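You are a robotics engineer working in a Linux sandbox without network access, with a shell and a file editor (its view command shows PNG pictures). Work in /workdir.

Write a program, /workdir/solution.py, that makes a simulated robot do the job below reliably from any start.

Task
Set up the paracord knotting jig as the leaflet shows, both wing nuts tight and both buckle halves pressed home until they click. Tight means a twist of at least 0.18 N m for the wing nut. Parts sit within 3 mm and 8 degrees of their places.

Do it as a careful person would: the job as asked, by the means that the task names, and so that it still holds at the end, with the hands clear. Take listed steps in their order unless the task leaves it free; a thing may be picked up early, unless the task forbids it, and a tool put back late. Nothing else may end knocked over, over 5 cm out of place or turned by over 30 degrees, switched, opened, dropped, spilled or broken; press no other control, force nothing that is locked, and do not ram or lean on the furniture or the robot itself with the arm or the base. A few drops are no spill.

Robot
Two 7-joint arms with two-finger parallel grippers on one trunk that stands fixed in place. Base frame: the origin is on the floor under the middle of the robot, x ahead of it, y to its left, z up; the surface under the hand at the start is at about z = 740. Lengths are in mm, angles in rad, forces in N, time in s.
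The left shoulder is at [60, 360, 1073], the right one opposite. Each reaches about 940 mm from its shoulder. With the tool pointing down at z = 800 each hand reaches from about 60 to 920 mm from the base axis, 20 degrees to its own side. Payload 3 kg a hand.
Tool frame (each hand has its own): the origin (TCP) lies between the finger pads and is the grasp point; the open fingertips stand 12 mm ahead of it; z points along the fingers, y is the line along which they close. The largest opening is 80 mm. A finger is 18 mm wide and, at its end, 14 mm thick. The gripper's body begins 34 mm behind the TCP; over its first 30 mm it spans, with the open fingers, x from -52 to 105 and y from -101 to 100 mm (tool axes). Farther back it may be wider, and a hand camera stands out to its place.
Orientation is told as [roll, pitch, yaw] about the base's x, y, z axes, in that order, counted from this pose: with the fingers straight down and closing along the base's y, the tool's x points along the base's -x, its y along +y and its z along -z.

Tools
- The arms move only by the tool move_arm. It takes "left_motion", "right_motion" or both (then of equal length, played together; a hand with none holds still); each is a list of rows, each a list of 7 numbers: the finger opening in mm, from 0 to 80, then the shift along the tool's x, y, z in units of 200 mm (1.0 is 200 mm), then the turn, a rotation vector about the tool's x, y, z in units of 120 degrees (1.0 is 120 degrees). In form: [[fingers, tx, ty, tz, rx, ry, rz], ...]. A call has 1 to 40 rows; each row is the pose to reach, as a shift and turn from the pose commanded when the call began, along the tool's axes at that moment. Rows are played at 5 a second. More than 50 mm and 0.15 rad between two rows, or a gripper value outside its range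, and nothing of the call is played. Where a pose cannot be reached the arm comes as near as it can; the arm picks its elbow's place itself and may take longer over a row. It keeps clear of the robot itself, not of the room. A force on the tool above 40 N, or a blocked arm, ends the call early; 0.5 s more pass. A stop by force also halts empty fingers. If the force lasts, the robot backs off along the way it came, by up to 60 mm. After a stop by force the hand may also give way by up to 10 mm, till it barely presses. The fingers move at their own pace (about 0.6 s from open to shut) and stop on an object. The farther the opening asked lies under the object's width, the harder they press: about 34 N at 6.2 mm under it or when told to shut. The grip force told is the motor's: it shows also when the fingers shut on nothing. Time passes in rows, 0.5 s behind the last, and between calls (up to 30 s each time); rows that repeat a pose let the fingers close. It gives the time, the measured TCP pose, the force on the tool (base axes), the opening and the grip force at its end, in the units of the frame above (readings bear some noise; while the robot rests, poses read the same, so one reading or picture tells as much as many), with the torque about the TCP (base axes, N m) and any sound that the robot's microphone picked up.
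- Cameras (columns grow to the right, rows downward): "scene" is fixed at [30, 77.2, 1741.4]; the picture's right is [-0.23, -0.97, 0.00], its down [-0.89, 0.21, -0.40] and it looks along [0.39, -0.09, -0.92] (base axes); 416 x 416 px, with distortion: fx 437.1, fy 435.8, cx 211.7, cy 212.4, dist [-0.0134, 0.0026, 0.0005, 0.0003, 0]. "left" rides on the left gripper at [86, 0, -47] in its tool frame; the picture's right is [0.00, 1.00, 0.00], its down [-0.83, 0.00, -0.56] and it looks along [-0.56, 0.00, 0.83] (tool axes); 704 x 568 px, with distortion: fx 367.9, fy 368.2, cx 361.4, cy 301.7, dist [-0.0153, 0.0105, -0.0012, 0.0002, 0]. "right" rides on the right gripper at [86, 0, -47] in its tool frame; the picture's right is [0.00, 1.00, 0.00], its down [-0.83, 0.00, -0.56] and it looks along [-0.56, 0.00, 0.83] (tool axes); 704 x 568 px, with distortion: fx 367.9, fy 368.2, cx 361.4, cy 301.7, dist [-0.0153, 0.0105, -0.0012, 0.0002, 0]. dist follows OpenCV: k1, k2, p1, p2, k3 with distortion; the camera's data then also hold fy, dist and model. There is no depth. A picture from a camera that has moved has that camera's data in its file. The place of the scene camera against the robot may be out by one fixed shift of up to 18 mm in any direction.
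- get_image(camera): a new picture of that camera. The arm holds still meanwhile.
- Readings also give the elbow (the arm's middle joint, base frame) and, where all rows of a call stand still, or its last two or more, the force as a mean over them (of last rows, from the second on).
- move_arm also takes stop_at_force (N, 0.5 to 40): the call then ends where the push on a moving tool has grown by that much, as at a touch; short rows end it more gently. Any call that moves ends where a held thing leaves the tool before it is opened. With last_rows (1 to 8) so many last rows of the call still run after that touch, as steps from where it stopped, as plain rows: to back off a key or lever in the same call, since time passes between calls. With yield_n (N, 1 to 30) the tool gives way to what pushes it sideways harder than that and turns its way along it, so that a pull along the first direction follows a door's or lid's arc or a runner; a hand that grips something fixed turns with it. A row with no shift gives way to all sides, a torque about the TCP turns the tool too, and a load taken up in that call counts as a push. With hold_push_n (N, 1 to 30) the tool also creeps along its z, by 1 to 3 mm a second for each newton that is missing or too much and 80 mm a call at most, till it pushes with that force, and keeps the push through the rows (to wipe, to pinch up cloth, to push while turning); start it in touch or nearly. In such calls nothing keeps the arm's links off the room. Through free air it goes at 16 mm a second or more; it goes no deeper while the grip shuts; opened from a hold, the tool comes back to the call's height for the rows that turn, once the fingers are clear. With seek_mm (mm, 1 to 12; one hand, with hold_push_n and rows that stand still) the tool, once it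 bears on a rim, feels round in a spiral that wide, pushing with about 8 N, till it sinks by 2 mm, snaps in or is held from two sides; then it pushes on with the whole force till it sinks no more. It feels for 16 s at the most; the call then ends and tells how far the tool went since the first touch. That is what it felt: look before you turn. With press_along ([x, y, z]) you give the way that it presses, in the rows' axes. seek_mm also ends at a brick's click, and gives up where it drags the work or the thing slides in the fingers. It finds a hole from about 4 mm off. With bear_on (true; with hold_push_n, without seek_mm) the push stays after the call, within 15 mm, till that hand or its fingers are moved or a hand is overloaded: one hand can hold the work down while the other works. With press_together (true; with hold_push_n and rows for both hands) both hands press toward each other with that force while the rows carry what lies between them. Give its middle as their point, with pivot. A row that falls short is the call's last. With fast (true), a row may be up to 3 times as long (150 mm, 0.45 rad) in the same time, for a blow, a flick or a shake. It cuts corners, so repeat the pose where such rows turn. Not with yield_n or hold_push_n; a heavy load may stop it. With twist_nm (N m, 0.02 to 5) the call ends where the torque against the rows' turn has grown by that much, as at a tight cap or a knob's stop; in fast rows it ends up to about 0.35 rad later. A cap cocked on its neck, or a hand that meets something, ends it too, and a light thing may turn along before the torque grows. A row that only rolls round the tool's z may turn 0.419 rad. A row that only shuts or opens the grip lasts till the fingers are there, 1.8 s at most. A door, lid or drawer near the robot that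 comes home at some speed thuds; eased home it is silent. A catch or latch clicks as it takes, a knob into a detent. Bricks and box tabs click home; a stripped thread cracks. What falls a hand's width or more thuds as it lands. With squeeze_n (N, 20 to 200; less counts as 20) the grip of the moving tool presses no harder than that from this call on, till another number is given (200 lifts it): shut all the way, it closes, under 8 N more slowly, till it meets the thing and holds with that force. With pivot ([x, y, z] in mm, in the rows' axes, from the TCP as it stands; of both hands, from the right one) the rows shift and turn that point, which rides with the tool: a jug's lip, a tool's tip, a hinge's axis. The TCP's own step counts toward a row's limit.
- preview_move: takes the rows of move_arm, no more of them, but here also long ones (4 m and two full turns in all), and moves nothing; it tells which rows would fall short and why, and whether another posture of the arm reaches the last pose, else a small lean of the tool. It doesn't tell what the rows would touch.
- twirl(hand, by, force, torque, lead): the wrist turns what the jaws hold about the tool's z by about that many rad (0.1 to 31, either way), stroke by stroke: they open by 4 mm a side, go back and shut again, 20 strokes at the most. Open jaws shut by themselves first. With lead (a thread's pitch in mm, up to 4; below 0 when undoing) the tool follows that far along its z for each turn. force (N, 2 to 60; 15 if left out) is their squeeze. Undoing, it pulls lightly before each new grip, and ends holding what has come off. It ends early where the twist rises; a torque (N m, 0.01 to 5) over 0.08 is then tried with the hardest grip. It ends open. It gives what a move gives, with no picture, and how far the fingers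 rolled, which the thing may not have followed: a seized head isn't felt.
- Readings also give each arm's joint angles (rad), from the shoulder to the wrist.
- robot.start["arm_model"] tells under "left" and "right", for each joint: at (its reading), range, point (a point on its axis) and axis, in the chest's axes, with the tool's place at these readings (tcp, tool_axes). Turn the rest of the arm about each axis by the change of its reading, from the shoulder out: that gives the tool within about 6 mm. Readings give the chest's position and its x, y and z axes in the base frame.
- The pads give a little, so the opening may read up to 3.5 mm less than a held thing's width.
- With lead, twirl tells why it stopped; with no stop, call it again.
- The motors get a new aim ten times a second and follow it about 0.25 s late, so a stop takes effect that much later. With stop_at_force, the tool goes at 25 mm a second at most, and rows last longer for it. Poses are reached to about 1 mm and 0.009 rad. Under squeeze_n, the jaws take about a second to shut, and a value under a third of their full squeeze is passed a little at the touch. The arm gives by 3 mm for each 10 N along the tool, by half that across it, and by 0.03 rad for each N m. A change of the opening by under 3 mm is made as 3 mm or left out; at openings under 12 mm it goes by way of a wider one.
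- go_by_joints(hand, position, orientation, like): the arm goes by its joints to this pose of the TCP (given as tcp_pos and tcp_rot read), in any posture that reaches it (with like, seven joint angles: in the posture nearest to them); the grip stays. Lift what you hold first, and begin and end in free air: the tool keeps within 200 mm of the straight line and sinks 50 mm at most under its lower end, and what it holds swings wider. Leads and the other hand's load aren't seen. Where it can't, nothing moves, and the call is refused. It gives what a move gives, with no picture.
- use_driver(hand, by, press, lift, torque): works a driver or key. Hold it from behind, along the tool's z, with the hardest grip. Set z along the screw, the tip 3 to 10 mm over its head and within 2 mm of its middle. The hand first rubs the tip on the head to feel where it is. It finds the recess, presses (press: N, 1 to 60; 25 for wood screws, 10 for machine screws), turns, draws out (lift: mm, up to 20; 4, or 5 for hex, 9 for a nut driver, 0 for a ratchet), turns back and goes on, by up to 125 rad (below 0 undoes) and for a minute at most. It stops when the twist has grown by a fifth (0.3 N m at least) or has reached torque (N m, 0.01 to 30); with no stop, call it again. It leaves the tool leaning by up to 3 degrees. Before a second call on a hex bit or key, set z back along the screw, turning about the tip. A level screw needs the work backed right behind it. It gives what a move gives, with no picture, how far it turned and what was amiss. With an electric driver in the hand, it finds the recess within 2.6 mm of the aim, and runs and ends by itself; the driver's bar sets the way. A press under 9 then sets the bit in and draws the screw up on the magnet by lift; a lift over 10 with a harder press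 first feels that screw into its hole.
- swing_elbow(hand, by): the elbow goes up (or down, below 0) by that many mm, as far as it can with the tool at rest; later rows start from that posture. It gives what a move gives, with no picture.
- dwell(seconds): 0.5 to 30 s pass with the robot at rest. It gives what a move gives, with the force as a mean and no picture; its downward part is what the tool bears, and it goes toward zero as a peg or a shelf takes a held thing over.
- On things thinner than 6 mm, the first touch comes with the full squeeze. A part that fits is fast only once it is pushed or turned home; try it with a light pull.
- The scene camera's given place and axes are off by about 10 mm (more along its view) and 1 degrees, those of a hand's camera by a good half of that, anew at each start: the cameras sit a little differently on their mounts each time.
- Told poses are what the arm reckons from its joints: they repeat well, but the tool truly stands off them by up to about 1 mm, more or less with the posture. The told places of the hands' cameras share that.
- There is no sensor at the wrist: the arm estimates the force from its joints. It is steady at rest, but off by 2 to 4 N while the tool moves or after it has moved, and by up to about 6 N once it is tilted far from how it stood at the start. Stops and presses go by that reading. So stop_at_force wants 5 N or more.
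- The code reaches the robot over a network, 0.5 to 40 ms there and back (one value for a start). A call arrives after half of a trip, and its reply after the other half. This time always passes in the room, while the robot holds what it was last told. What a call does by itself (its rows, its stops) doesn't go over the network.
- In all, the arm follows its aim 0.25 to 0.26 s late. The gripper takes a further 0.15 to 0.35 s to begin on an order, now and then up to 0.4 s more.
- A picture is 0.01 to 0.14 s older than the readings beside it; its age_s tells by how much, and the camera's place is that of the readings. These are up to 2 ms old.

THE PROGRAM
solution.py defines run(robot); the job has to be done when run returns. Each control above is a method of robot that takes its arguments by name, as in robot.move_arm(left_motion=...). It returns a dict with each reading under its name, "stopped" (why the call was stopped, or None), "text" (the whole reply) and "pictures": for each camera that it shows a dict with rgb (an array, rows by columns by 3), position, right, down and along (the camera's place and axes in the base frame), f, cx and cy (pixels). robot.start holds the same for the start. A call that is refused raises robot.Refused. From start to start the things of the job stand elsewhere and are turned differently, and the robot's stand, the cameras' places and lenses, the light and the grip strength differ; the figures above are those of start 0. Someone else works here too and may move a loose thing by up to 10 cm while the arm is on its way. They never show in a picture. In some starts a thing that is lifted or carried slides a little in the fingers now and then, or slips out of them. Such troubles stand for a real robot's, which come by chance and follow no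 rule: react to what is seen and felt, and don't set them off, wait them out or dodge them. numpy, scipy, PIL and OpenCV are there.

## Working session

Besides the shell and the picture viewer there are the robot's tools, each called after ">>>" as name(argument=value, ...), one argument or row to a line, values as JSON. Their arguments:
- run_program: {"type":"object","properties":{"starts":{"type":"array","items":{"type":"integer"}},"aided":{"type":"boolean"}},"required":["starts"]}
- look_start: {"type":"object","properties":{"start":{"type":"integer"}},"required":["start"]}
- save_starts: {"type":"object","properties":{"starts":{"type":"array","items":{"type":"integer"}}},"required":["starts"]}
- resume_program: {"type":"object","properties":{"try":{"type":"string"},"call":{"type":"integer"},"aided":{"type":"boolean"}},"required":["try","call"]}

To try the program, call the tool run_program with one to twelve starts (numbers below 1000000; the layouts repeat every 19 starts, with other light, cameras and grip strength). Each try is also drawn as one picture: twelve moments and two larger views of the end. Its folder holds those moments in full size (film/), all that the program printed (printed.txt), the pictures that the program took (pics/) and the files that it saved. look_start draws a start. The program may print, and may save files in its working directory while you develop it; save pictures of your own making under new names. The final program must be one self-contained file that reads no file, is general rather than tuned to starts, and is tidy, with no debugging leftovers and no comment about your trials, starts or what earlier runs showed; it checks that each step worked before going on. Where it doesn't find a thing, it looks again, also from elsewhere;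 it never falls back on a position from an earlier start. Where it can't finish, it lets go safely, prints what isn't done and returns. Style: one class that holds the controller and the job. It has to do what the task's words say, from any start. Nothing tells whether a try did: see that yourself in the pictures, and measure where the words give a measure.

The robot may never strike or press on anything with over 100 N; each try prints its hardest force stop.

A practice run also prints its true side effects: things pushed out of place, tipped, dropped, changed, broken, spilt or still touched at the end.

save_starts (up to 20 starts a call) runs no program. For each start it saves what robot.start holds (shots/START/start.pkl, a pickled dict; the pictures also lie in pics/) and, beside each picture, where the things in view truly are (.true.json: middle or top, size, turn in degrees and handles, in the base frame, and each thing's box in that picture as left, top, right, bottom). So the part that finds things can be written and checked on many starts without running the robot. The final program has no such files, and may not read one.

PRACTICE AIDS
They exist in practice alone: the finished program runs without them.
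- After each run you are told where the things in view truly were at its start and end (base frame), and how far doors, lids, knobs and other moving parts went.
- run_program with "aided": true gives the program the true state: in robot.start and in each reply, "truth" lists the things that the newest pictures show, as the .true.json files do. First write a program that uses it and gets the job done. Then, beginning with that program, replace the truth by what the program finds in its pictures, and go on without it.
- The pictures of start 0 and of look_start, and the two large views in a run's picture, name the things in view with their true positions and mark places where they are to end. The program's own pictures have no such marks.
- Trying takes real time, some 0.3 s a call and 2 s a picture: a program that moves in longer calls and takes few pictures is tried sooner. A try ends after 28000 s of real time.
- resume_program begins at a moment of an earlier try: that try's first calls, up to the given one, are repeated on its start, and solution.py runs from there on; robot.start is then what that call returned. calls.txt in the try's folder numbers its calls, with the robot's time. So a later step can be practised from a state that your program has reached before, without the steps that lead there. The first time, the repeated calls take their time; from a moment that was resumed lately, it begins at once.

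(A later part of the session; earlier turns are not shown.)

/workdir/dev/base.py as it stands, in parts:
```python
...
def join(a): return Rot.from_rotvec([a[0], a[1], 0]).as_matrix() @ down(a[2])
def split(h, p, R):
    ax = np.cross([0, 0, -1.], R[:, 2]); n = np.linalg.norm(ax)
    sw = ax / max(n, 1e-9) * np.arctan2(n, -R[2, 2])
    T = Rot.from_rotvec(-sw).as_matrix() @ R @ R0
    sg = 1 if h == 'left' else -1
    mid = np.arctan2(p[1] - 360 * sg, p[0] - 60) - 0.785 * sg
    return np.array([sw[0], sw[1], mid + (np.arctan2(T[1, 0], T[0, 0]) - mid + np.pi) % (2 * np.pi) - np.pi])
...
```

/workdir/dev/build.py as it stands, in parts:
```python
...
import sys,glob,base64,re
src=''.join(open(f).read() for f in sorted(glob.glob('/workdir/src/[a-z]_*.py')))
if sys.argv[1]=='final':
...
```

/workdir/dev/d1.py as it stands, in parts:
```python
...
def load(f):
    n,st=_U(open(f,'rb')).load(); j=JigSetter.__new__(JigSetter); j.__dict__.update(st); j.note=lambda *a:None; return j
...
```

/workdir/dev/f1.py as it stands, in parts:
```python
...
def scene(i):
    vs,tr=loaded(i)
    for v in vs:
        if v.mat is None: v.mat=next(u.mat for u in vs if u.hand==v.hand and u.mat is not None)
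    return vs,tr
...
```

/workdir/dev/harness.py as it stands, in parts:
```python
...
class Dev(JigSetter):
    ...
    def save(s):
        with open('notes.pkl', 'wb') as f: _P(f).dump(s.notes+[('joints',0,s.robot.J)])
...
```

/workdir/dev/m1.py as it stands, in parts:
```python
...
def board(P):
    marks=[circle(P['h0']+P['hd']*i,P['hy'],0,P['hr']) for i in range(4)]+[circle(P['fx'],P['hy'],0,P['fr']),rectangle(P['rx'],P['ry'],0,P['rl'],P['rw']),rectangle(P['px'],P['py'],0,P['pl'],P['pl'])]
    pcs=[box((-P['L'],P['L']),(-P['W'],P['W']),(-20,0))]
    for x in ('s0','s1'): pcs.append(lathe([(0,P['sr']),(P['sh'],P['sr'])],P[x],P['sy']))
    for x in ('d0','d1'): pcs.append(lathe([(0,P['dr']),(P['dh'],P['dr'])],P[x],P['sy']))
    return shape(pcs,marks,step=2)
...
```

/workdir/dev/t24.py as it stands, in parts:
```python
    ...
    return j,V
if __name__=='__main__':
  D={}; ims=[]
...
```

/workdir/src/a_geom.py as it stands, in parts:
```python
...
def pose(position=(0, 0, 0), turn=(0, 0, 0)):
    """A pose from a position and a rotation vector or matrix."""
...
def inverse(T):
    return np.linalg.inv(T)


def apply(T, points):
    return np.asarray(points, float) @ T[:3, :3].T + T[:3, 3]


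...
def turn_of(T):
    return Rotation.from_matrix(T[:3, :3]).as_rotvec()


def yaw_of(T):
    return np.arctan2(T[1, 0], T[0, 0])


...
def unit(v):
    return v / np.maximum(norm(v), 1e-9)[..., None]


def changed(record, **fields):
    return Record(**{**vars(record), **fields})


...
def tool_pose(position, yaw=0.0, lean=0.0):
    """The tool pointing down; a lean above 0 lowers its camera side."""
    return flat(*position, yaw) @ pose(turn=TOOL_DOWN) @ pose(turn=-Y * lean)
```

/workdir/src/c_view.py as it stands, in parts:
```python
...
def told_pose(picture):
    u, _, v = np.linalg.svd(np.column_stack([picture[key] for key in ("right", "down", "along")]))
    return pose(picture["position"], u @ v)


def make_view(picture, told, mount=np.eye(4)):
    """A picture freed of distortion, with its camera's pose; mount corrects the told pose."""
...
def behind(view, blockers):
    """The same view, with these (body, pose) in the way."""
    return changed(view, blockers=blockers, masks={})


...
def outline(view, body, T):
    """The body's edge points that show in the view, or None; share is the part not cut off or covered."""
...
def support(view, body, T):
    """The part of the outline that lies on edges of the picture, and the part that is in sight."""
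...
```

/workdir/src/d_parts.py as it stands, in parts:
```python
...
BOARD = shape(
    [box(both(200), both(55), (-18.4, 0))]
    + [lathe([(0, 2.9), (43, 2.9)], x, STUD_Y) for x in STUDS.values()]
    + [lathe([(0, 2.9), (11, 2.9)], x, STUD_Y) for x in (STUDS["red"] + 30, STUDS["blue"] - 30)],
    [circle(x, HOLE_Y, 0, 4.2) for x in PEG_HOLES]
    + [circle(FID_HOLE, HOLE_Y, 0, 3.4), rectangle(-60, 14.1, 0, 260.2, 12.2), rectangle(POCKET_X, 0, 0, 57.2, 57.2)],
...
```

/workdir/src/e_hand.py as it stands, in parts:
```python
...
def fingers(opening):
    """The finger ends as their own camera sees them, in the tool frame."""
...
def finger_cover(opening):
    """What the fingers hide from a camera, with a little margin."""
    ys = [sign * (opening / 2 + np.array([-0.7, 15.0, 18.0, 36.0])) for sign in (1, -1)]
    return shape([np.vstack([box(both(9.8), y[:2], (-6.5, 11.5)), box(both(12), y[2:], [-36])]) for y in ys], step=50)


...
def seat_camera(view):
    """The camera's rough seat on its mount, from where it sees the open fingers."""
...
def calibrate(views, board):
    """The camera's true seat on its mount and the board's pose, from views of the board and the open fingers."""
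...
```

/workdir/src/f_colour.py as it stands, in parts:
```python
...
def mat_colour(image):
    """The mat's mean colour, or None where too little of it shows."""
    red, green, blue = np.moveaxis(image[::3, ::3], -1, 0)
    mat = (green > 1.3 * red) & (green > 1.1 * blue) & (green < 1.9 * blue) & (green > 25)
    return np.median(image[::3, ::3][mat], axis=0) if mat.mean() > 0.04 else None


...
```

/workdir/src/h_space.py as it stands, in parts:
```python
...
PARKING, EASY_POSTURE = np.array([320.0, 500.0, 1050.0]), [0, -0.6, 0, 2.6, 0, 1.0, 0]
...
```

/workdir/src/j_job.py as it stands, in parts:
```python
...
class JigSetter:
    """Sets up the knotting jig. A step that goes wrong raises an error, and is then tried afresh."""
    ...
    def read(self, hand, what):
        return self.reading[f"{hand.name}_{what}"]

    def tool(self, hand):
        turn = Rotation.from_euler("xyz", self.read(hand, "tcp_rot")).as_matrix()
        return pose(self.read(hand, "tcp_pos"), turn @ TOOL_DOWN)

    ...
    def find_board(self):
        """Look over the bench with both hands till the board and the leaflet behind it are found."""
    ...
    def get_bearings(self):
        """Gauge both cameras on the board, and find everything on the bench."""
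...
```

View /workdir/runs/055_start20008/film.png

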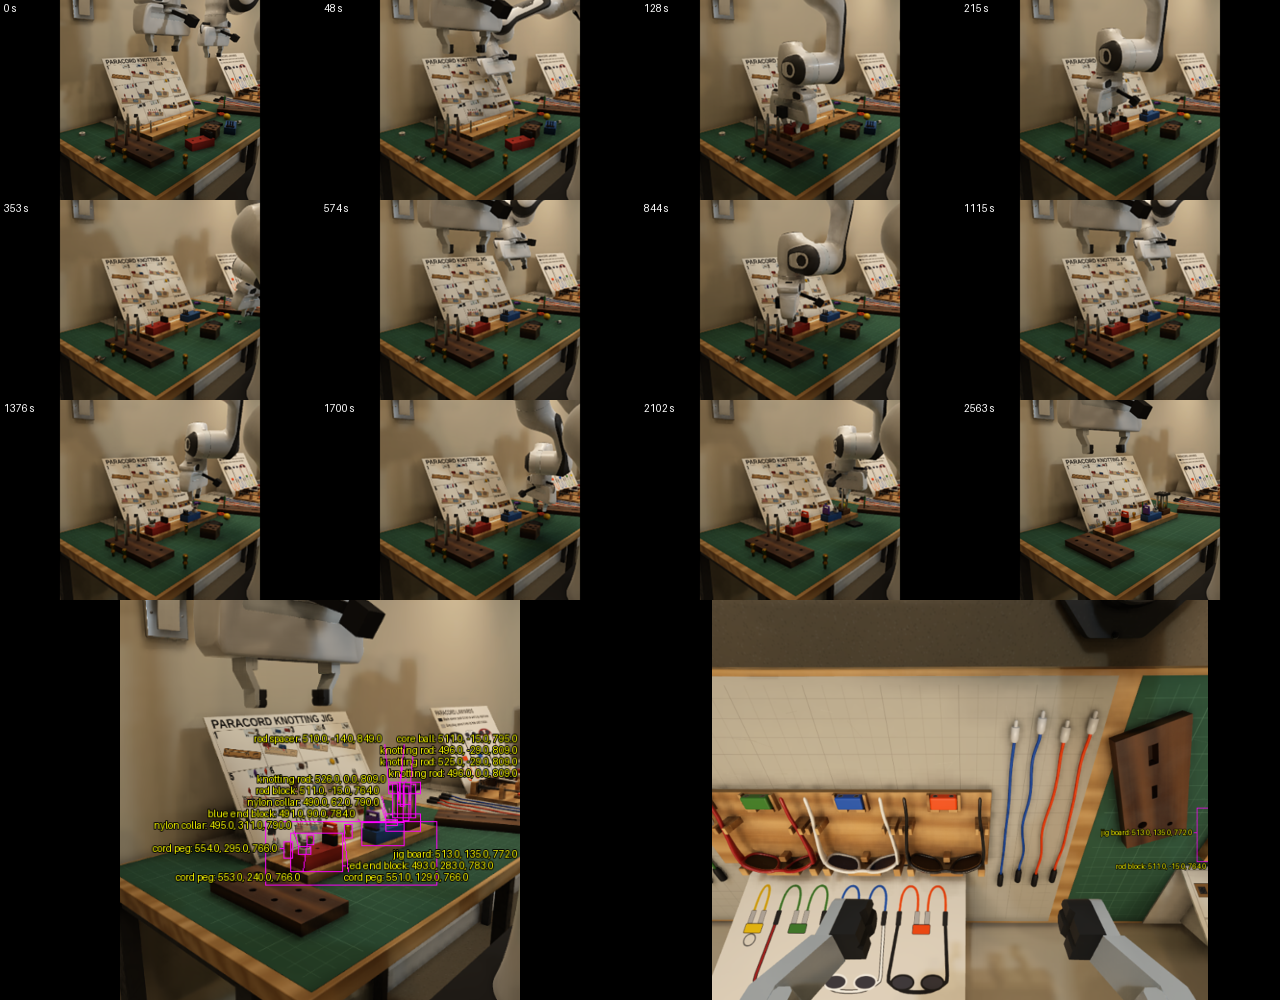

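```bash
cd /workdir && ls runs/055_start20008/pics | tail -12; cat > dev/endpics.py <<'EOF'
import sys,glob
from PIL import Image, ImageDraw
runs=sys.argv[1:]
W,H=470,379
sheet=Image.new('RGB',(W*4,H*len(runs)))
for r,run in enumerate(runs):
    fs=sorted(glob.glob(f'/workdir/runs/{run}/pics/*.png'),key=lambda f:int(f.split('/')[-1].split('_')[0]))[-4:]
    for c,f in enumerate(fs):
        im=Image.open(f).convert('RGB').resize((W,H),Image.LANCZOS)
        ImageDraw.Draw(im).text((4,4),run+' '+f.split('/')[-1],fill='yellow')
        sheet.paste(im,(c*W,r*H))
sheet.save('/workdir/dev/v/a.png')
EOF
python dev/endpics.py 055_start20008 055_start20007 055_start20011; awk '{print $4,$5,$6,$7,$8,$9,$10}' runs/055_start20008/calls.txt | sort | uniq -c | sort -rn | head
```

```text
923_left.json
923_left.png
942_right.json
942_right.png
953_right.json
953_right.png
967_left.json
967_left.png
976_left.json
976_left.png
983_right.json
983_right.png
    976 move_arm      
    193 preview_move      
    172 get_image      
     43 go_by_joints      
```

View /workdir/dev/v/a.png

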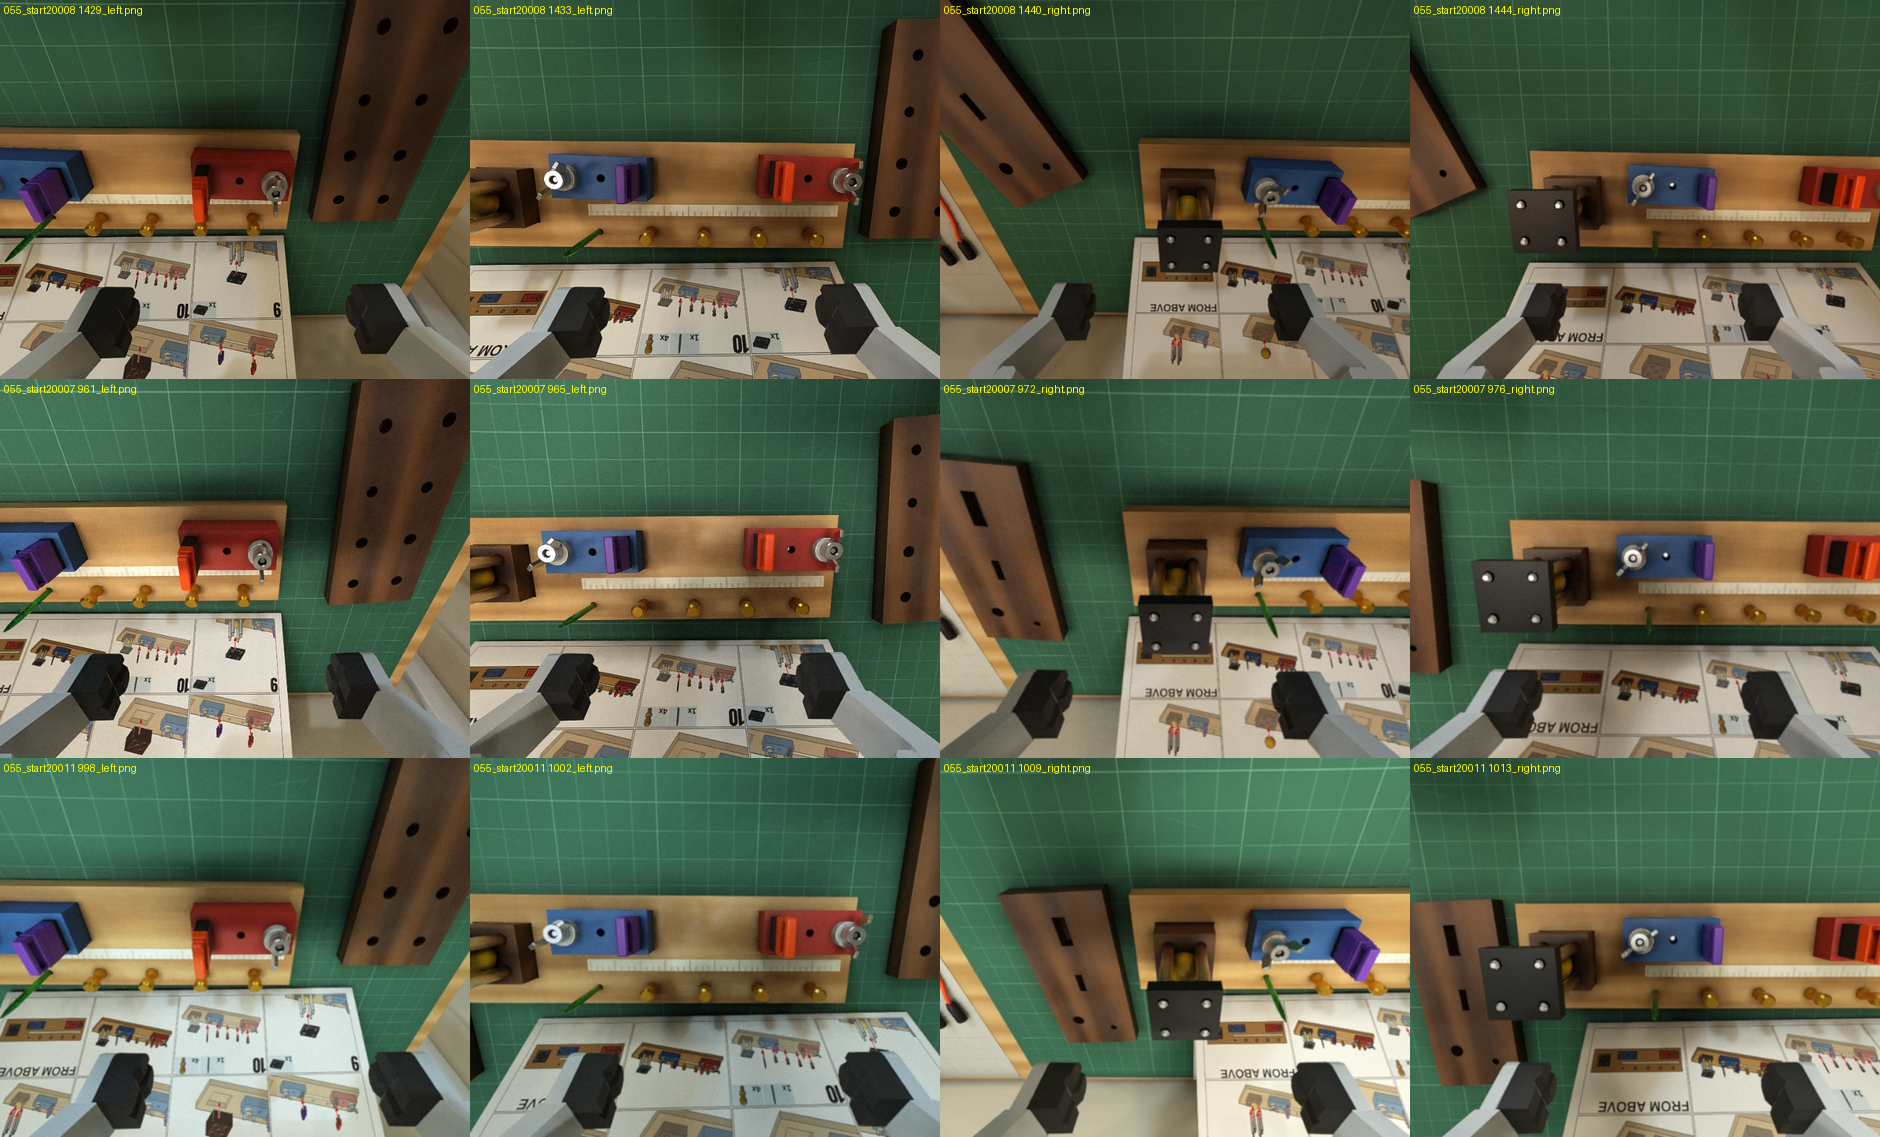

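```bash
cd /workdir && cat runs/055_start20008/printed.txt | cut -c1-150; python - <<'EOF'
import glob,json
fs=sorted(glob.glob('runs/055_start20008/pics/*.json'),key=lambda f:int(f.split('/')[-1].split('_')[0]))
print(open(fs[5]).read()[:900])
out=[]
for f in fs:
    d=json.load(open(f)); out.append(f"{f.split('/')[-1][:-5]}:{[round(v) for v in d['position']]}")
print(' '.join(out).replace(', ',','))
EOF
```

```text
Trouble: the left hand did not get there: stopped in row 7 (left hand): the force on the tool changed by as much as was asked; the commanded pose now 
Trouble: the right hand missed the collar
Trouble: the left hand did not get there: stopped in row 7 (left hand): the force on the tool changed by as much as was asked; the commanded pose now 
Trouble: the wing nut was not found
Trouble: the left hand missed the wing nut
Trouble: the wing nut does not get tight
Trouble: the board is not where it was
Trouble: the rod was not found
The jig is set up.
{"position": [396.2, 204.1, 942.0], "right": [-0.0002, 1.0, -0.0026], "down": [0.8275, 0.0016, 0.5615], "along": [0.5615, -0.0021, -0.8275], "f": 367.9, "cx": 361.4, "cy": 301.7, "fy": 368.2, "dist": [-0.0153, 0.0105, -0.0012, 0.0002, 0], "model": "radial", "age_s": 0.038}
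000_left:[328,337,1095] 000_scene:[-54,844,1063] 000_right:[403,-42,1058] 003_left:[381,215,1160] 007_right:[385,-164,1150] 016_left:[396,204,942] 020_left:[433,116,942] 025_left:[510,205,979] 030_left:[331,174,1047] 034_left:[331,434,1047] 039_left:[521,464,1047] 047_right:[398,64,942] 051_right:[436,-24,941] 056_right:[511,64,980] 061_right:[335,99,1037] 065_right:[336,-161,1038] 070_right:[526,-191,1038] 079_left:[318,193,876] 092_left:[500,221,895] 103_left:[498,220,881] 108_left:[310,109,875] 118_left:[498,154,893] 130_left:[497,151,880] 135_left:[387,84,936] 139_left:[460,85,966] 144_left:[619,437,868] 154_left:[419,286,888] 184_left:[419,292,883] 223_left:[418,289,882] 242_left:[293,211,1047] 247_left:[293,471,1047] 251_left:[484,501,1047] 255_left:[444,231,1047] 262_right:[295,61,1038] 266_right:[295,-199,1037] 271_right:[485,-229,1038] 275_right:[445,41,1038] 283_left:[282,-49,868] 294_left:[467,396,887] 304_left:[470,392,897] 312_right:[524,-165,855] 328_left:[292,209,1047] 332_left:[292,469,1047] 336_left:[482,499,1048] 340_left:[442,230,1047] 347_right:[294,60,1038] 352_right:[294,-199,1037] 356_right:[485,-229,1037] 360_right:[445,41,1038] 368_left:[593,-52,871] 377_left:[459,101,927] 391_left:[432,123,910] 398_right:[414,37,833] 406_left:[415,29,837] 422_left:[272,26,869] 431_left:[426,255,887] 448_left:[292,212,1047] 452_left:[292,472,1047] 456_left:[482,503,1048] 460_left:[442,233,1048] 467_right:[293,63,1038] 471_right:[293,-198,1038] 475_right:[484,-228,1037] 479_right:[444,42,1038] 487_left:[382,44,868] 496_left:[425,260,888] 502_left:[556,367,860] 531_left:[558,366,854] 554_left:[562,367,852] 580_left:[421,360,909] 590_left:[290,213,1048] 594_left:[290,473,1048] 598_left:[480,503,1047] 602_left:[440,233,1047] 609_right:[292,64,1038] 613_right:[292,-196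,1038] 617_right:[482,-226,1038] 621_right:[442,45,1038] 629_left:[452,601,869] 646_left:[250,-82,824] 650_left:[260,-70,851] 668_left:[339,167,1048] 672_left:[339,428,1048] 676_left:[529,457,1048] 680_left:[489,187,1048] 687_right:[341,114,1038] 691_right:[342,-146,1038] 695_right:[532,-177,1038] 699_right:[492,94,1038] 704_right:[277,-40,865] 714_right:[572,72,878] 724_right:[412,79,852] 744_left:[255,249,1047] 748_left:[255,509,1048] 752_left:[446,540,1048] 756_left:[406,270,1048] 763_right:[258,30,1038] 767_right:[258,-230,1038] 771_right:[448,-260,1037] 775_right:[408,10,1038] 783_left:[408,51,898] 786_left:[409,46,853] 815_left:[576,80,854] 842_left:[573,78,854] 852_left:[323,174,1047] 856_left:[324,434,1048] 860_left:[513,464,1047] 864_left:[473,194,1048] 871_right:[326,94,1037] 875_right:[327,-166,1038] 879_right:[516,-196,1037] 883_right:[477,74,1037] 891_left:[407,49,898] 894_left:[407,44,853] 919_left:[452,137,908] 923_left:[514,-25,868] 942_right:[423,-63,836] 953_right:[410,-80,904] 967_left:[579,242,906] 976_left:[575,243,928] 983_right:[611,-161,859] 1003_left:[290,71,869] 1014_left:[409,90,904] 1029_right:[410,126,893] 1041_right:[414,129,911] 1049_left:[279,134,883] 1059_left:[515,72,857] 1093_left:[511,68,872] 1100_right:[332,-58,862] 1111_right:[434,5,861] 1119_right:[437,8,889] 1126_left:[407,474,935] 1136_left:[418,-7,926] 1145_left:[413,-7,937] 1149_left:[491,506,932] 1160_left:[496,84,928] 1173_left:[497,85,918] 1184_left:[495,76,926] 1188_left:[473,443,929] 1198_left:[440,-8,926] 1207_left:[448,-9,932] 1211_left:[293,-169,889] 1222_left:[290,207,1048] 1226_left:[290,468,1048] 1230_left:[480,497,1047] 1234_left:[439,228,1047] 1241_right:[291,62,1038] 1245_right:[292,-199,1038] 1249_right:[482,-228,1038] 1253_right:[442,41,1038] 1260_left:[420,446,934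] 1269_left:[587,60,928] 1276_left:[583,57,937] 1283_right:[330,61,846] 1293_right:[423,-13,919] 1303_right:[430,-12,932] 1310_left:[481,567,890] 1319_left:[468,132,864] 1326_left:[466,128,882] 1330_left:[428,566,890] 1340_left:[466,184,862] 1349_left:[467,185,882] 1353_left:[428,281,903] 1363_left:[477,241,878] 1372_left:[476,238,895] 1376_left:[222,395,918] 1387_left:[489,296,889] 1396_left:[489,295,906] 1403_right:[402,-160,908] 1413_right:[621,114,877] 1422_right:[616,113,892] 1429_left:[381,281,978] 1433_left:[465,191,1013] 1440_right:[382,-18,977] 1444_right:[466,72,1013]
```

```bash
cd /workdir && cat > dev/sheet.py <<'EOF'
import sys,glob
from PIL import Image, ImageDraw
run=sys.argv[1]; nums=sys.argv[2:]
W,H=470,379; C=4
sheet=Image.new('RGB',(W*C,H*((len(nums)+C-1)//C)))
for i,n in enumerate(nums):
    f=glob.glob(f'/workdir/runs/{run}/pics/{int(n):03d}_*.png')[0]
    im=Image.open(f).convert('RGB').resize((W,H),Image.LANCZOS)
    ImageDraw.Draw(im).text((4,4),f.split('/')[-1],fill='yellow')
    sheet.paste(im,(i%C*W,i//C*H))
sheet.save('/workdir/dev/v/a.png')
EOF
python dev/sheet.py 055_start20008 144 154 184 223 242 283 294 304 422 431 487 496
```

```text
(no output)
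```

View /workdir/dev/v/a.png

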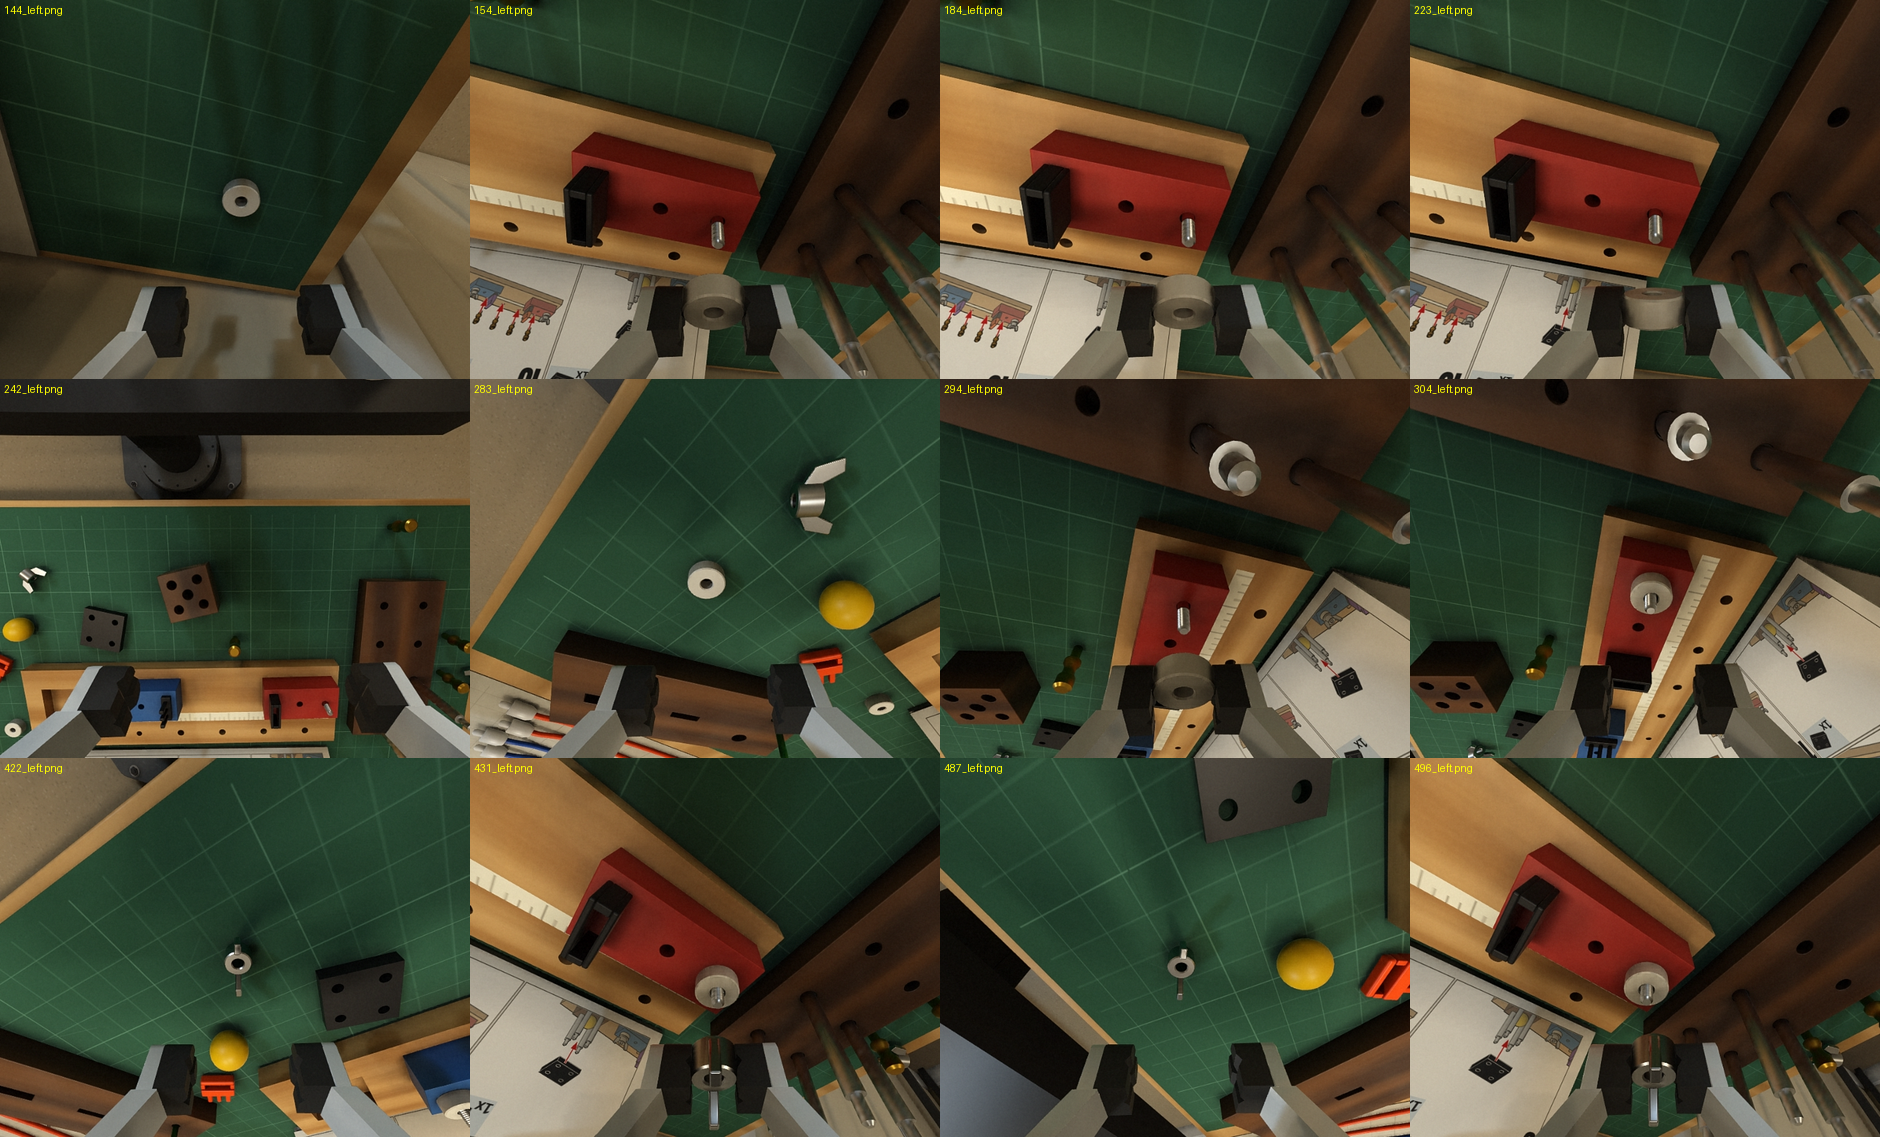

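```bash
cd /workdir && cat dev/d1.py; cat > dev/t50.py <<'EOF'
import sys,glob,json,pickle
import numpy as np
from PIL import Image
exec(''.join(open(f).read() for f in sorted(glob.glob('/workdir/src/[a-z]_*.py'))))
def pic(f):
    d=json.load(open(f[:-4]+'.json')); d['rgb']=np.array(Image.open(f).convert('RGB')); return d
def files(run): return sorted(glob.glob(f'/workdir/runs/{run}/pics/*.png'),key=lambda f:int(f.split('/')[-1].split('_')[0]))
CAM=pose((86,0,-47),np.column_stack([(0,1,0),unit(np.array((-0.828,0,-0.5607))),unit(np.array((-0.5607,0,0.828)))]))
class Fake(JigSetter):
    def __init__(self,run):
        self.fs=[f for f in files(run) if not f.split('/')[-1].startswith('000')]
        self.hands=[Record(name='left',side=1),Record(name='right',side=-1)]
        for h in self.hands:
            h.home,h.mount,h.mat,h.held=tool_pose(PARKING*(1,h.side,1)),np.eye(4),None,None; h.aim=h.home; h.opening=80; h.camera=CAM
        self.scene=Record(board=None,leaflet=None,racks=[],mat=None,mat_half=None,last_seen=[])
        self.loose,self.fitted,self.mishaps=[],[],[]
        self.clicked,self.widened,self.failures,self.straightened=False,False,0,0
    def note(self,*a,**k): pass
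    def move(self,*a,**k): pass
    def travel(self,*a,**k): pass
    def park(self,*a,**k): pass
    def look(self,hand,opening=None):
        f=self.fs.pop(0); assert hand.name in f,f
        picture=pic(f); tool=told_pose(picture)@inverse(CAM)
        view=make_view(picture,tool@hand.camera,hand.mount); view.tool,view.opening=tool,80.0
        view.blockers=[(finger_cover(80),tool)]
        mat=mat_colour(view.image); view.mat=hand.mat=hand.mat if mat is None else mat
        return view
    def take_stock(self,views):
        self.views=[changed(v,blockers=list(v.blockers),masks={}) for v in views]
        JigSetter.take_stock(self,views)
def show(j):
    print('board',j.scene.board[:3,3].round(),'racks',[T[:2,3].round() for T in j.scene.racks])
    for p in j.loose: print(f"  {p.kind.name:14s} {apply(p.pose,p.way.core.mean(0)).round()} score {p.score:.2f} upright {p.way.upright} seat {p.way.seat}")
if __name__=='__main__':
    for run in sys.argv[1:]:
        j=Fake(run); j.get_bearings(); print(run); show(j)
        for v in j.views: v.fields={}; v.masks={}
        pickle.dump((j.scene,j.views,[(h.mount,h.mat) for h in j.hands]),open(f'/tmp/sv_{run}.pkl','wb'))
EOF
export OMP_NUM_THREADS=1 OPENBLAS_NUM_THREADS=1; time python dev/t50.py 055_start20008
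```

```text
exec(open('/workdir/dev/see.py').read().rsplit("\nif __name__",1)[0])
def load(f):
    n,st=_U(open(f,'rb')).load(); j=JigSetter.__new__(JigSetter); j.__dict__.update(st); j.note=lambda *a:None; return j
def nm(b): return next((k for k,v in {**BODIES,'BOARD':BOARD,'RACK':RACK,'STAND':STAND,**dict(zip(('BENCH','WALL','TRAY','LEAF2'),SURROUNDINGS))}.items() if v is b),'hand')
055_start20008
board [524. 138. 752.] racks []
  red block      [333. 239. 756.] score 0.44 upright True seat 0.0
  blue block     [335.  55. 745.] score 0.45 upright True seat 0.0
  rod block      [362. 156. 750.] score 0.38 upright True seat 0.0
  spacer         [414.  40. 737.] score 0.53 upright True seat 0.0
  ball           [410. -59. 745.] score 0.41 upright True seat 0.0
  collar         [705. 460. 737.] score 0.85 upright True seat 0.0
  collar         [556. -97. 737.] score 0.48 upright True seat 0.0
  orange buckle  [ 469. -107.  737.] score 0.51 upright False seat 0.0
  purple buckle  [ 664. -208.  737.] score 0.42 upright False seat 0.0
  peg            [426. 480. 753.] score 0.47 upright True seat 0.0
  peg            [286. 393. 753.] score 0.46 upright True seat 0.0
  peg            [480. 481. 753.] score 0.43 upright True seat 0.0
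  peg            [429. 207. 753.] score 0.39 upright True seat 0.0
  fid            [ 483. -163.  766.] score 0.37 upright True seat 0.0
  rod            [532. 432. 789.] score 0.39 upright True seat 0.0
  rod            [783. -82. 737.] score 0.37 upright False seat 0.0
  wing nut       [346. -38. 740.] score 0.49 upright False seat 0.0
  wing nut       [486. 527. 740.] score 0.42 upright False seat 0.0
  rod            [481. 432. 789.] score 0.35 upright True seat 0.0
real	1m27.064s
user	1m26.996s
sys	0m3.075s
```

>>> save_starts(
  starts=[20001,20002,20003,20004,20005,20006,20007,20008,20009,20010,20011,20012],
)

```text
shots/20001: start.pkl, pics/000_scene.true.json, pics/000_right.true.json, pics/000_left.true.json
shots/20002: start.pkl, pics/000_scene.true.json, pics/000_right.true.json, pics/000_left.true.json
shots/20003: start.pkl, pics/000_scene.true.json, pics/000_right.true.json, pics/000_left.true.json
shots/20004: start.pkl, pics/000_scene.true.json, pics/000_right.true.json, pics/000_left.true.json
shots/20005: start.pkl, pics/000_scene.true.json, pics/000_right.true.json, pics/000_left.true.json
shots/20006: start.pkl, pics/000_scene.true.json, pics/000_right.true.json, pics/000_left.true.json
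shots/20007: start.pkl, pics/000_scene.true.json, pics/000_right.true.json, pics/000_left.true.json
shots/20008: start.pkl, pics/000_scene.true.json, pics/000_right.true.json, pics/000_left.true.json
shots/20009: start.pkl, pics/000_scene.true.json, pics/000_right.true.json, pics/000_left.true.json
shots/20010: start.pkl, pics/000_scene.true.json, pics/000_right.true.json, pics/000_left.true.json
shots/20011: start.pkl, pics/000_scene.true.json, pics/000_right.true.json, pics/000_left.true.json
shots/20012: start.pkl, pics/000_scene.true.json, pics/000_right.true.json, pics/000_left.true.json
```

```bash
cd /workdir && python - <<'EOF'
s=open('dev/t50.py').read()
a=s.index("        self.hands=[Record"); b=s.index("    def note")
s=s[:a]+"        JigSetter.__init__(self,Record(start=pickle.load(open(f'/workdir/shots/{run.split(\"start\")[1]}/start.pkl','rb'))))\n"+s[b:]
s=s.replace("inverse(CAM)","inverse(hand.camera)")
open('dev/t50.py','w').write(s)
EOF
export OMP_NUM_THREADS=1 OPENBLAS_NUM_THREADS=1; (python dev/t50.py 055_start20011 > /tmp/o2.txt &) ; time python dev/t50.py 055_start20008; sleep 5; cat /tmp/o2.txt
```

```text
055_start20008
board [523. 138. 757.] racks [array([ 421., -213.]), array([457., 410.])]
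  red block      [332. 238. 762.] score 0.58 upright True seat 0.0
  blue block     [334.  52. 750.] score 0.43 upright True seat 0.0
  rod block      [361. 153. 755.] score 0.48 upright True seat 0.0
  spacer         [414.  40. 742.] score 0.49 upright True seat 0.0
  ball           [411. -59. 751.] score 0.44 upright True seat 0.0
  collar         [702. 460. 742.] score 0.89 upright True seat 0.0
  collar         [557. -96. 742.] score 0.51 upright True seat 0.0
  orange buckle  [ 470. -106.  742.] score 0.54 upright False seat 0.0
  purple buckle  [ 665. -207.  742.] score 0.46 upright False seat 0.0
  peg            [482. 482. 758.] score 0.63 upright True seat 0.0
  peg            [287. 396. 758.] score 0.61 upright True seat 0.0
  peg            [429. 481. 758.] score 0.60 upright True seat 0.0
  peg            [429. 204. 758.] score 0.54 upright True seat 0.0
  fid            [ 484. -163.  777.] score 0.43 upright True seat 15
  rod            [532. 385. 826.] score 0.60 upright True seat 15
  rod            [482. 434. 826.] score 0.59 upright True seat 15
  rod            [532. 434. 826.] score 0.57 upright True seat 15
  rod            [482. 386. 826.] score 0.57 upright True seat 15
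  wing nut       [487. 527. 745.] score 0.53 upright False seat 0.0
  wing nut       [346. -38. 745.] score 0.45 upright False seat 0.0
055_start20011
board [560. -25. 760.] racks [array([485., 275.]), array([ 608., -295.])]
  red block      [346. 147. 765.] score 0.77 upright True seat 0.0
  blue block     [ 367. -154.  753.] score 0.66 upright True seat 0.0
  rod block      [374. -38. 758.] score 0.75 upright True seat 0.0
  spacer         [462. -67. 745.] score 0.63 upright True seat 0.0
  ball           [ 634. -356.  754.] score 0.59 upright True seat 0.0
  collar         [433. 184. 745.] score 0.67 upright True seat 0.0
  collar         [464.  -2. 745.] score 0.64 upright True seat 0.0
  orange buckle  [ 443. -312.  745.] score 0.65 upright False seat 0.0
  purple buckle  [ 367. -332.  745.] score 0.57 upright False seat 0.0
  peg            [687. 336. 761.] score 0.60 upright True seat 0.0
  peg            [607. 365. 761.] score 0.57 upright True seat 0.0
  peg            [423.  99. 761.] score 0.54 upright True seat 0.0
  peg            [432. 139. 761.] score 0.53 upright True seat 0.0
  fid            [ 681. -270.  780.] score 0.69 upright True seat 15
  rod            [510. 251. 829.] score 0.57 upright True seat 15
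  rod            [560. 299. 829.] score 0.53 upright True seat 15
  rod            [560. 251. 829.] score 0.52 upright True seat 15
  rod            [510. 299. 829.] score 0.50 upright True seat 15
  wing nut       [437. 364. 748.] score 0.59 upright False seat 0.0
  wing nut       [445.  53. 748.] score 0.59 upright False seat 0.0
real	0m58.619s
user	0m57.863s
sys	0m0.369s
```

```bash
cd /workdir && cat > dev/t51.py <<'EOF'
exec(open('/workdir/dev/t50.py').read().rsplit("\nif __name__",1)[0])
import os
def cal_data(run):
    j=Fake(run); j.find_board(); out=[]; board=j.scene.board
    for h in j.hands:
        near=[j.look(h) for _ in range(3)]; [j.look(h) for _ in range(3)]
        out.append((h.name,near,board))
    return out
if __name__=='__main__':
  for run in sys.argv[1:]:
    f=f'/tmp/cal_{run}.pkl'
    if not os.path.exists(f): pickle.dump(cal_data(run),open(f,'wb'))
    data=pickle.load(open(f,'rb')); board=data[0][2]
    print(run,'first',board[:3,3].round(1))
    for name,near,_ in data:
        mount,board=calibrate(near,board); pads=fingers(80)
        print('  ',name,'mount',mount[:3,3].round(1),(turn_of(mount)*1000).round(),'board',board[:3,3].round(1),round(np.degrees(yaw_of(board)),1),
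          'board sup',[round(support(v,BOARD,board)[0],2) for v in near],'pads',[round(support(behind(v,[]),pads,v.tool)[0],2) for v in near],flush=True)
EOF
export OMP_NUM_THREADS=1 OPENBLAS_NUM_THREADS=1; (python dev/t51.py 055_start2000{1,2,3,4,5,6} > /tmp/o2.txt &) ; time python dev/t51.py 055_start2000{7,8,9} 055_start2001{0,1,2} | sed 's/np.float64//g'; sleep 8; cat /tmp/o2.txt | sed 's/np.float64//g'
```

```text
055_start20007 first [559.6 -26.5 760. ]
   left mount [ 6.6  6.8 -0.4] [11.  6.  4.] board [560.  -25.  759.8] -90.0 board sup [(0.79), (0.44), (0.61)] pads [(0.61), (0.61), (0.57)]
   right mount [0.7 1.3 2. ] [  8.  12. -11.] board [560.4 -24.6 760.5] -89.9 board sup [(0.67), (0.57), (0.77)] pads [(0.55), (0.61), (0.57)]
055_start20008 first [521.1 134.1 760. ]
   left mount [-0.5  3.4  5.2] [-3. 10. 10.] board [521.3 134.4 759.5] -90.8 board sup [(0.83), (0.66), (0.75)] pads [(0.63), (0.64), (0.63)]
   right mount [  0.6   0.2 -21. ] [12. -0. -5.] board [523.1 138.1 757.3] -90.3 board sup [(0.2), (0.29), (0.64)] pads [(0.24), (0.27), (0.2)]
055_start20009 first [559.9 -23.7 760. ]
   left mount [ 0.7 -4.7  9.4] [ 2. -1. -2.] board [559.4 -25.7 759.9] -90.1 board sup [(0.77), (0.41), (0.56)] pads [(0.56), (0.57), (0.56)]
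   right mount [ 2.  -3.3  2.6] [  8. -17.   1.] board [560.2 -24.6 759.9] -89.9 board sup [(0.84), (0.65), (0.7)] pads [(0.61), (0.66), (0.57)]
055_start20010 first [609.6 -74.  760. ]
   left mount [-2.7  3.7 -1.1] [  3.  -2. -10.] board [610.2 -74.6 759.8] -89.9 board sup [(0.81), (0.8), (0.85)] pads [(0.63), (0.64), (0.63)]
   right mount [-4.1 -6.1 -2.9] [ 2. -2.  8.] board [610.5 -74.9 760.3] -90.0 board sup [(0.78), (0.79), (0.86)] pads [(0.62), (0.64), (0.59)]
055_start20011 first [559.5 -24.8 760. ]
   left mount [-9.   0.2  8.8] [-3. 15.  1.] board [560.2 -25.1 760. ] -90.0 board sup [(0.69), (0.76), (0.71)] pads [(0.58), (0.59), (0.57)]
   right mount [-1.3 -3.1  4.9] [ 6. -6.  4.] board [559.9 -25.5 760.2] -90.1 board sup [(0.75), (0.5), (0.62)] pads [(0.53), (0.61), (0.52)]
055_start20012 first [509.   25.1 760. ]
   left mount [-3.   0.2 -5.2] [-2.  4. -5.] board [510.4  25.7 759.9] -89.9 board sup [(0.71), (0.52), (0.84)] pads [(0.59), (0.6), (0.55)]
   right mount [-1.8  1.8 -3.7] [ 2.  1. -1.] board [510.7  24.6 760.1] -90.0 board sup [(0.79), (0.63), (0.73)] pads [(0.53), (0.55), (0.58)]
055_start20001 first [509.  -24.9 760. ]
   left mount [ 0.2 -0.9  2.6] [-2. -1. -9.] board [510.1 -25.2 760.1] -90.0 board sup [(0.79), (0.48), (0.68)] pads [(0.65), (0.63), (0.64)]
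   right mount [-0.6  5.  -0.3] [ 9.  0. -4.] board [509.9 -25.  759.5] -89.9 board sup [(0.82), (0.63), (0.79)] pads [(0.6), (0.63), (0.53)]
055_start20002 first [546.1  -3.9 760. ]
   left mount [ 0.6 -1.4 -4. ] [  3. -14.  -5.] board [547.4  -5.  760.1] 88.3 board sup [(0.76), (0.67), (0.8)] pads [(0.63), (0.66), (0.59)]
   right mount [-1.9  6.5 -3.3] [ 8. -3.  9.] board [547.4  -4.9 760.6] 88.3 board sup [(0.69), (0.66), (0.76)] pads [(0.49), (0.51), (0.51)]
055_start20003 first [496.7  88.7 760. ]
   left mount [-3.2 10.6 -3.6] [12. -3.  1.] board [496.4  89.3 759.6] 93.5 board sup [(0.81), (0.71), (0.74)] pads [(0.57), (0.54), (0.54)]
   right mount [-0.1  2.3 -7.6] [ 5.  7. -5.] board [496.6  89.7 759.7] 93.5 board sup [(0.65), (0.61), (0.85)] pads [(0.56), (0.6), (0.56)]
055_start20004 first [708.2  25.8 760. ]
   left mount [-0.6  6.   2.8] [ 2. -7.  5.] board [709.6  25.3 759.9] -90.0 board sup [(0.77), (0.58), (0.62)] pads [(0.57), (0.59), (0.61)]
   right mount [-4.4  0.9  4. ] [ 1. -4.  5.] board [710.6  25.  760.6] -90.0 board sup [(0.71), (0.73), (0.69)] pads [(0.55), (0.57), (0.61)]
055_start20005 first [509.3  23.1 760. ]
   left mount [0.4 4.8 3.9] [  3.   4. -15.] board [509.8  24.5 760.2] -90.1 board sup [(0.77), (0.74), (0.78)] pads [(0.62), (0.59), (0.54)]
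   right mount [ 1.1  4.9 -0.2] [-3. -1. -6.] board [510.7  25.5 761. ] -89.9 board sup [(0.65), (0.82), (0.74)] pads [(0.59), (0.6), (0.61)]
055_start20006 first [509.4  23.5 760. ]
   left mount [ -0.6   3.9 -11.4] [-2.  8.  1.] board [510.6  24.9 760.3] -90.0 board sup [(0.47), (0.6), (0.81)] pads [(0.52), (0.52), (0.51)]
   right mount [ 4.5  1.8 -0.4] [11.  4.  3.] board [509.8  24.3 758.9] -89.9 board sup [(0.74), (0.37), (0.51)] pads [(0.57), (0.63), (0.56)]
real	1m14.638s
user	1m12.813s
sys	0m1.109s
```

```bash
cd /workdir && cat > dev/t52.py <<'EOF'
exec(open('/workdir/dev/t51.py').read().rsplit("\nif __name__",1)[0])
data=pickle.load(open('/tmp/cal_055_start20008.pkl','rb')); name,near,board=data[1]
pads=fingers(80); ims=[]
for v in near:
    m=seat_camera(v); print(m[:3,3].round(1),[round(support(changed(u,blockers=[],camera=u.told@m),pads,u.tool)[0],2) for u in near])
    im=(v.image*1.5).clip(0,255).astype(np.uint8).copy(); l=outline(behind(v,[]),pads,v.tool)
    for p in l.pixels: im[int(p[1]),int(p[0])]=(255,0,255)
    ims.append(im[300:])
Image.fromarray(np.vstack(ims)).resize((1408,1608)).save('dev/v/a.png')
EOF
export OMP_NUM_THREADS=1 OPENBLAS_NUM_THREADS=1; python dev/t52.py
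```

```text
[ -0.2  -0.6 -20.2] [np.float64(0.27), np.float64(0.28), np.float64(0.23)]
[ -1.6  -1.8 -22.1] [np.float64(0.27), np.float64(0.33), np.float64(0.26)]
[-14.6  14.2  17.3] [np.float64(0.12), np.float64(0.16), np.float64(0.33)]
```

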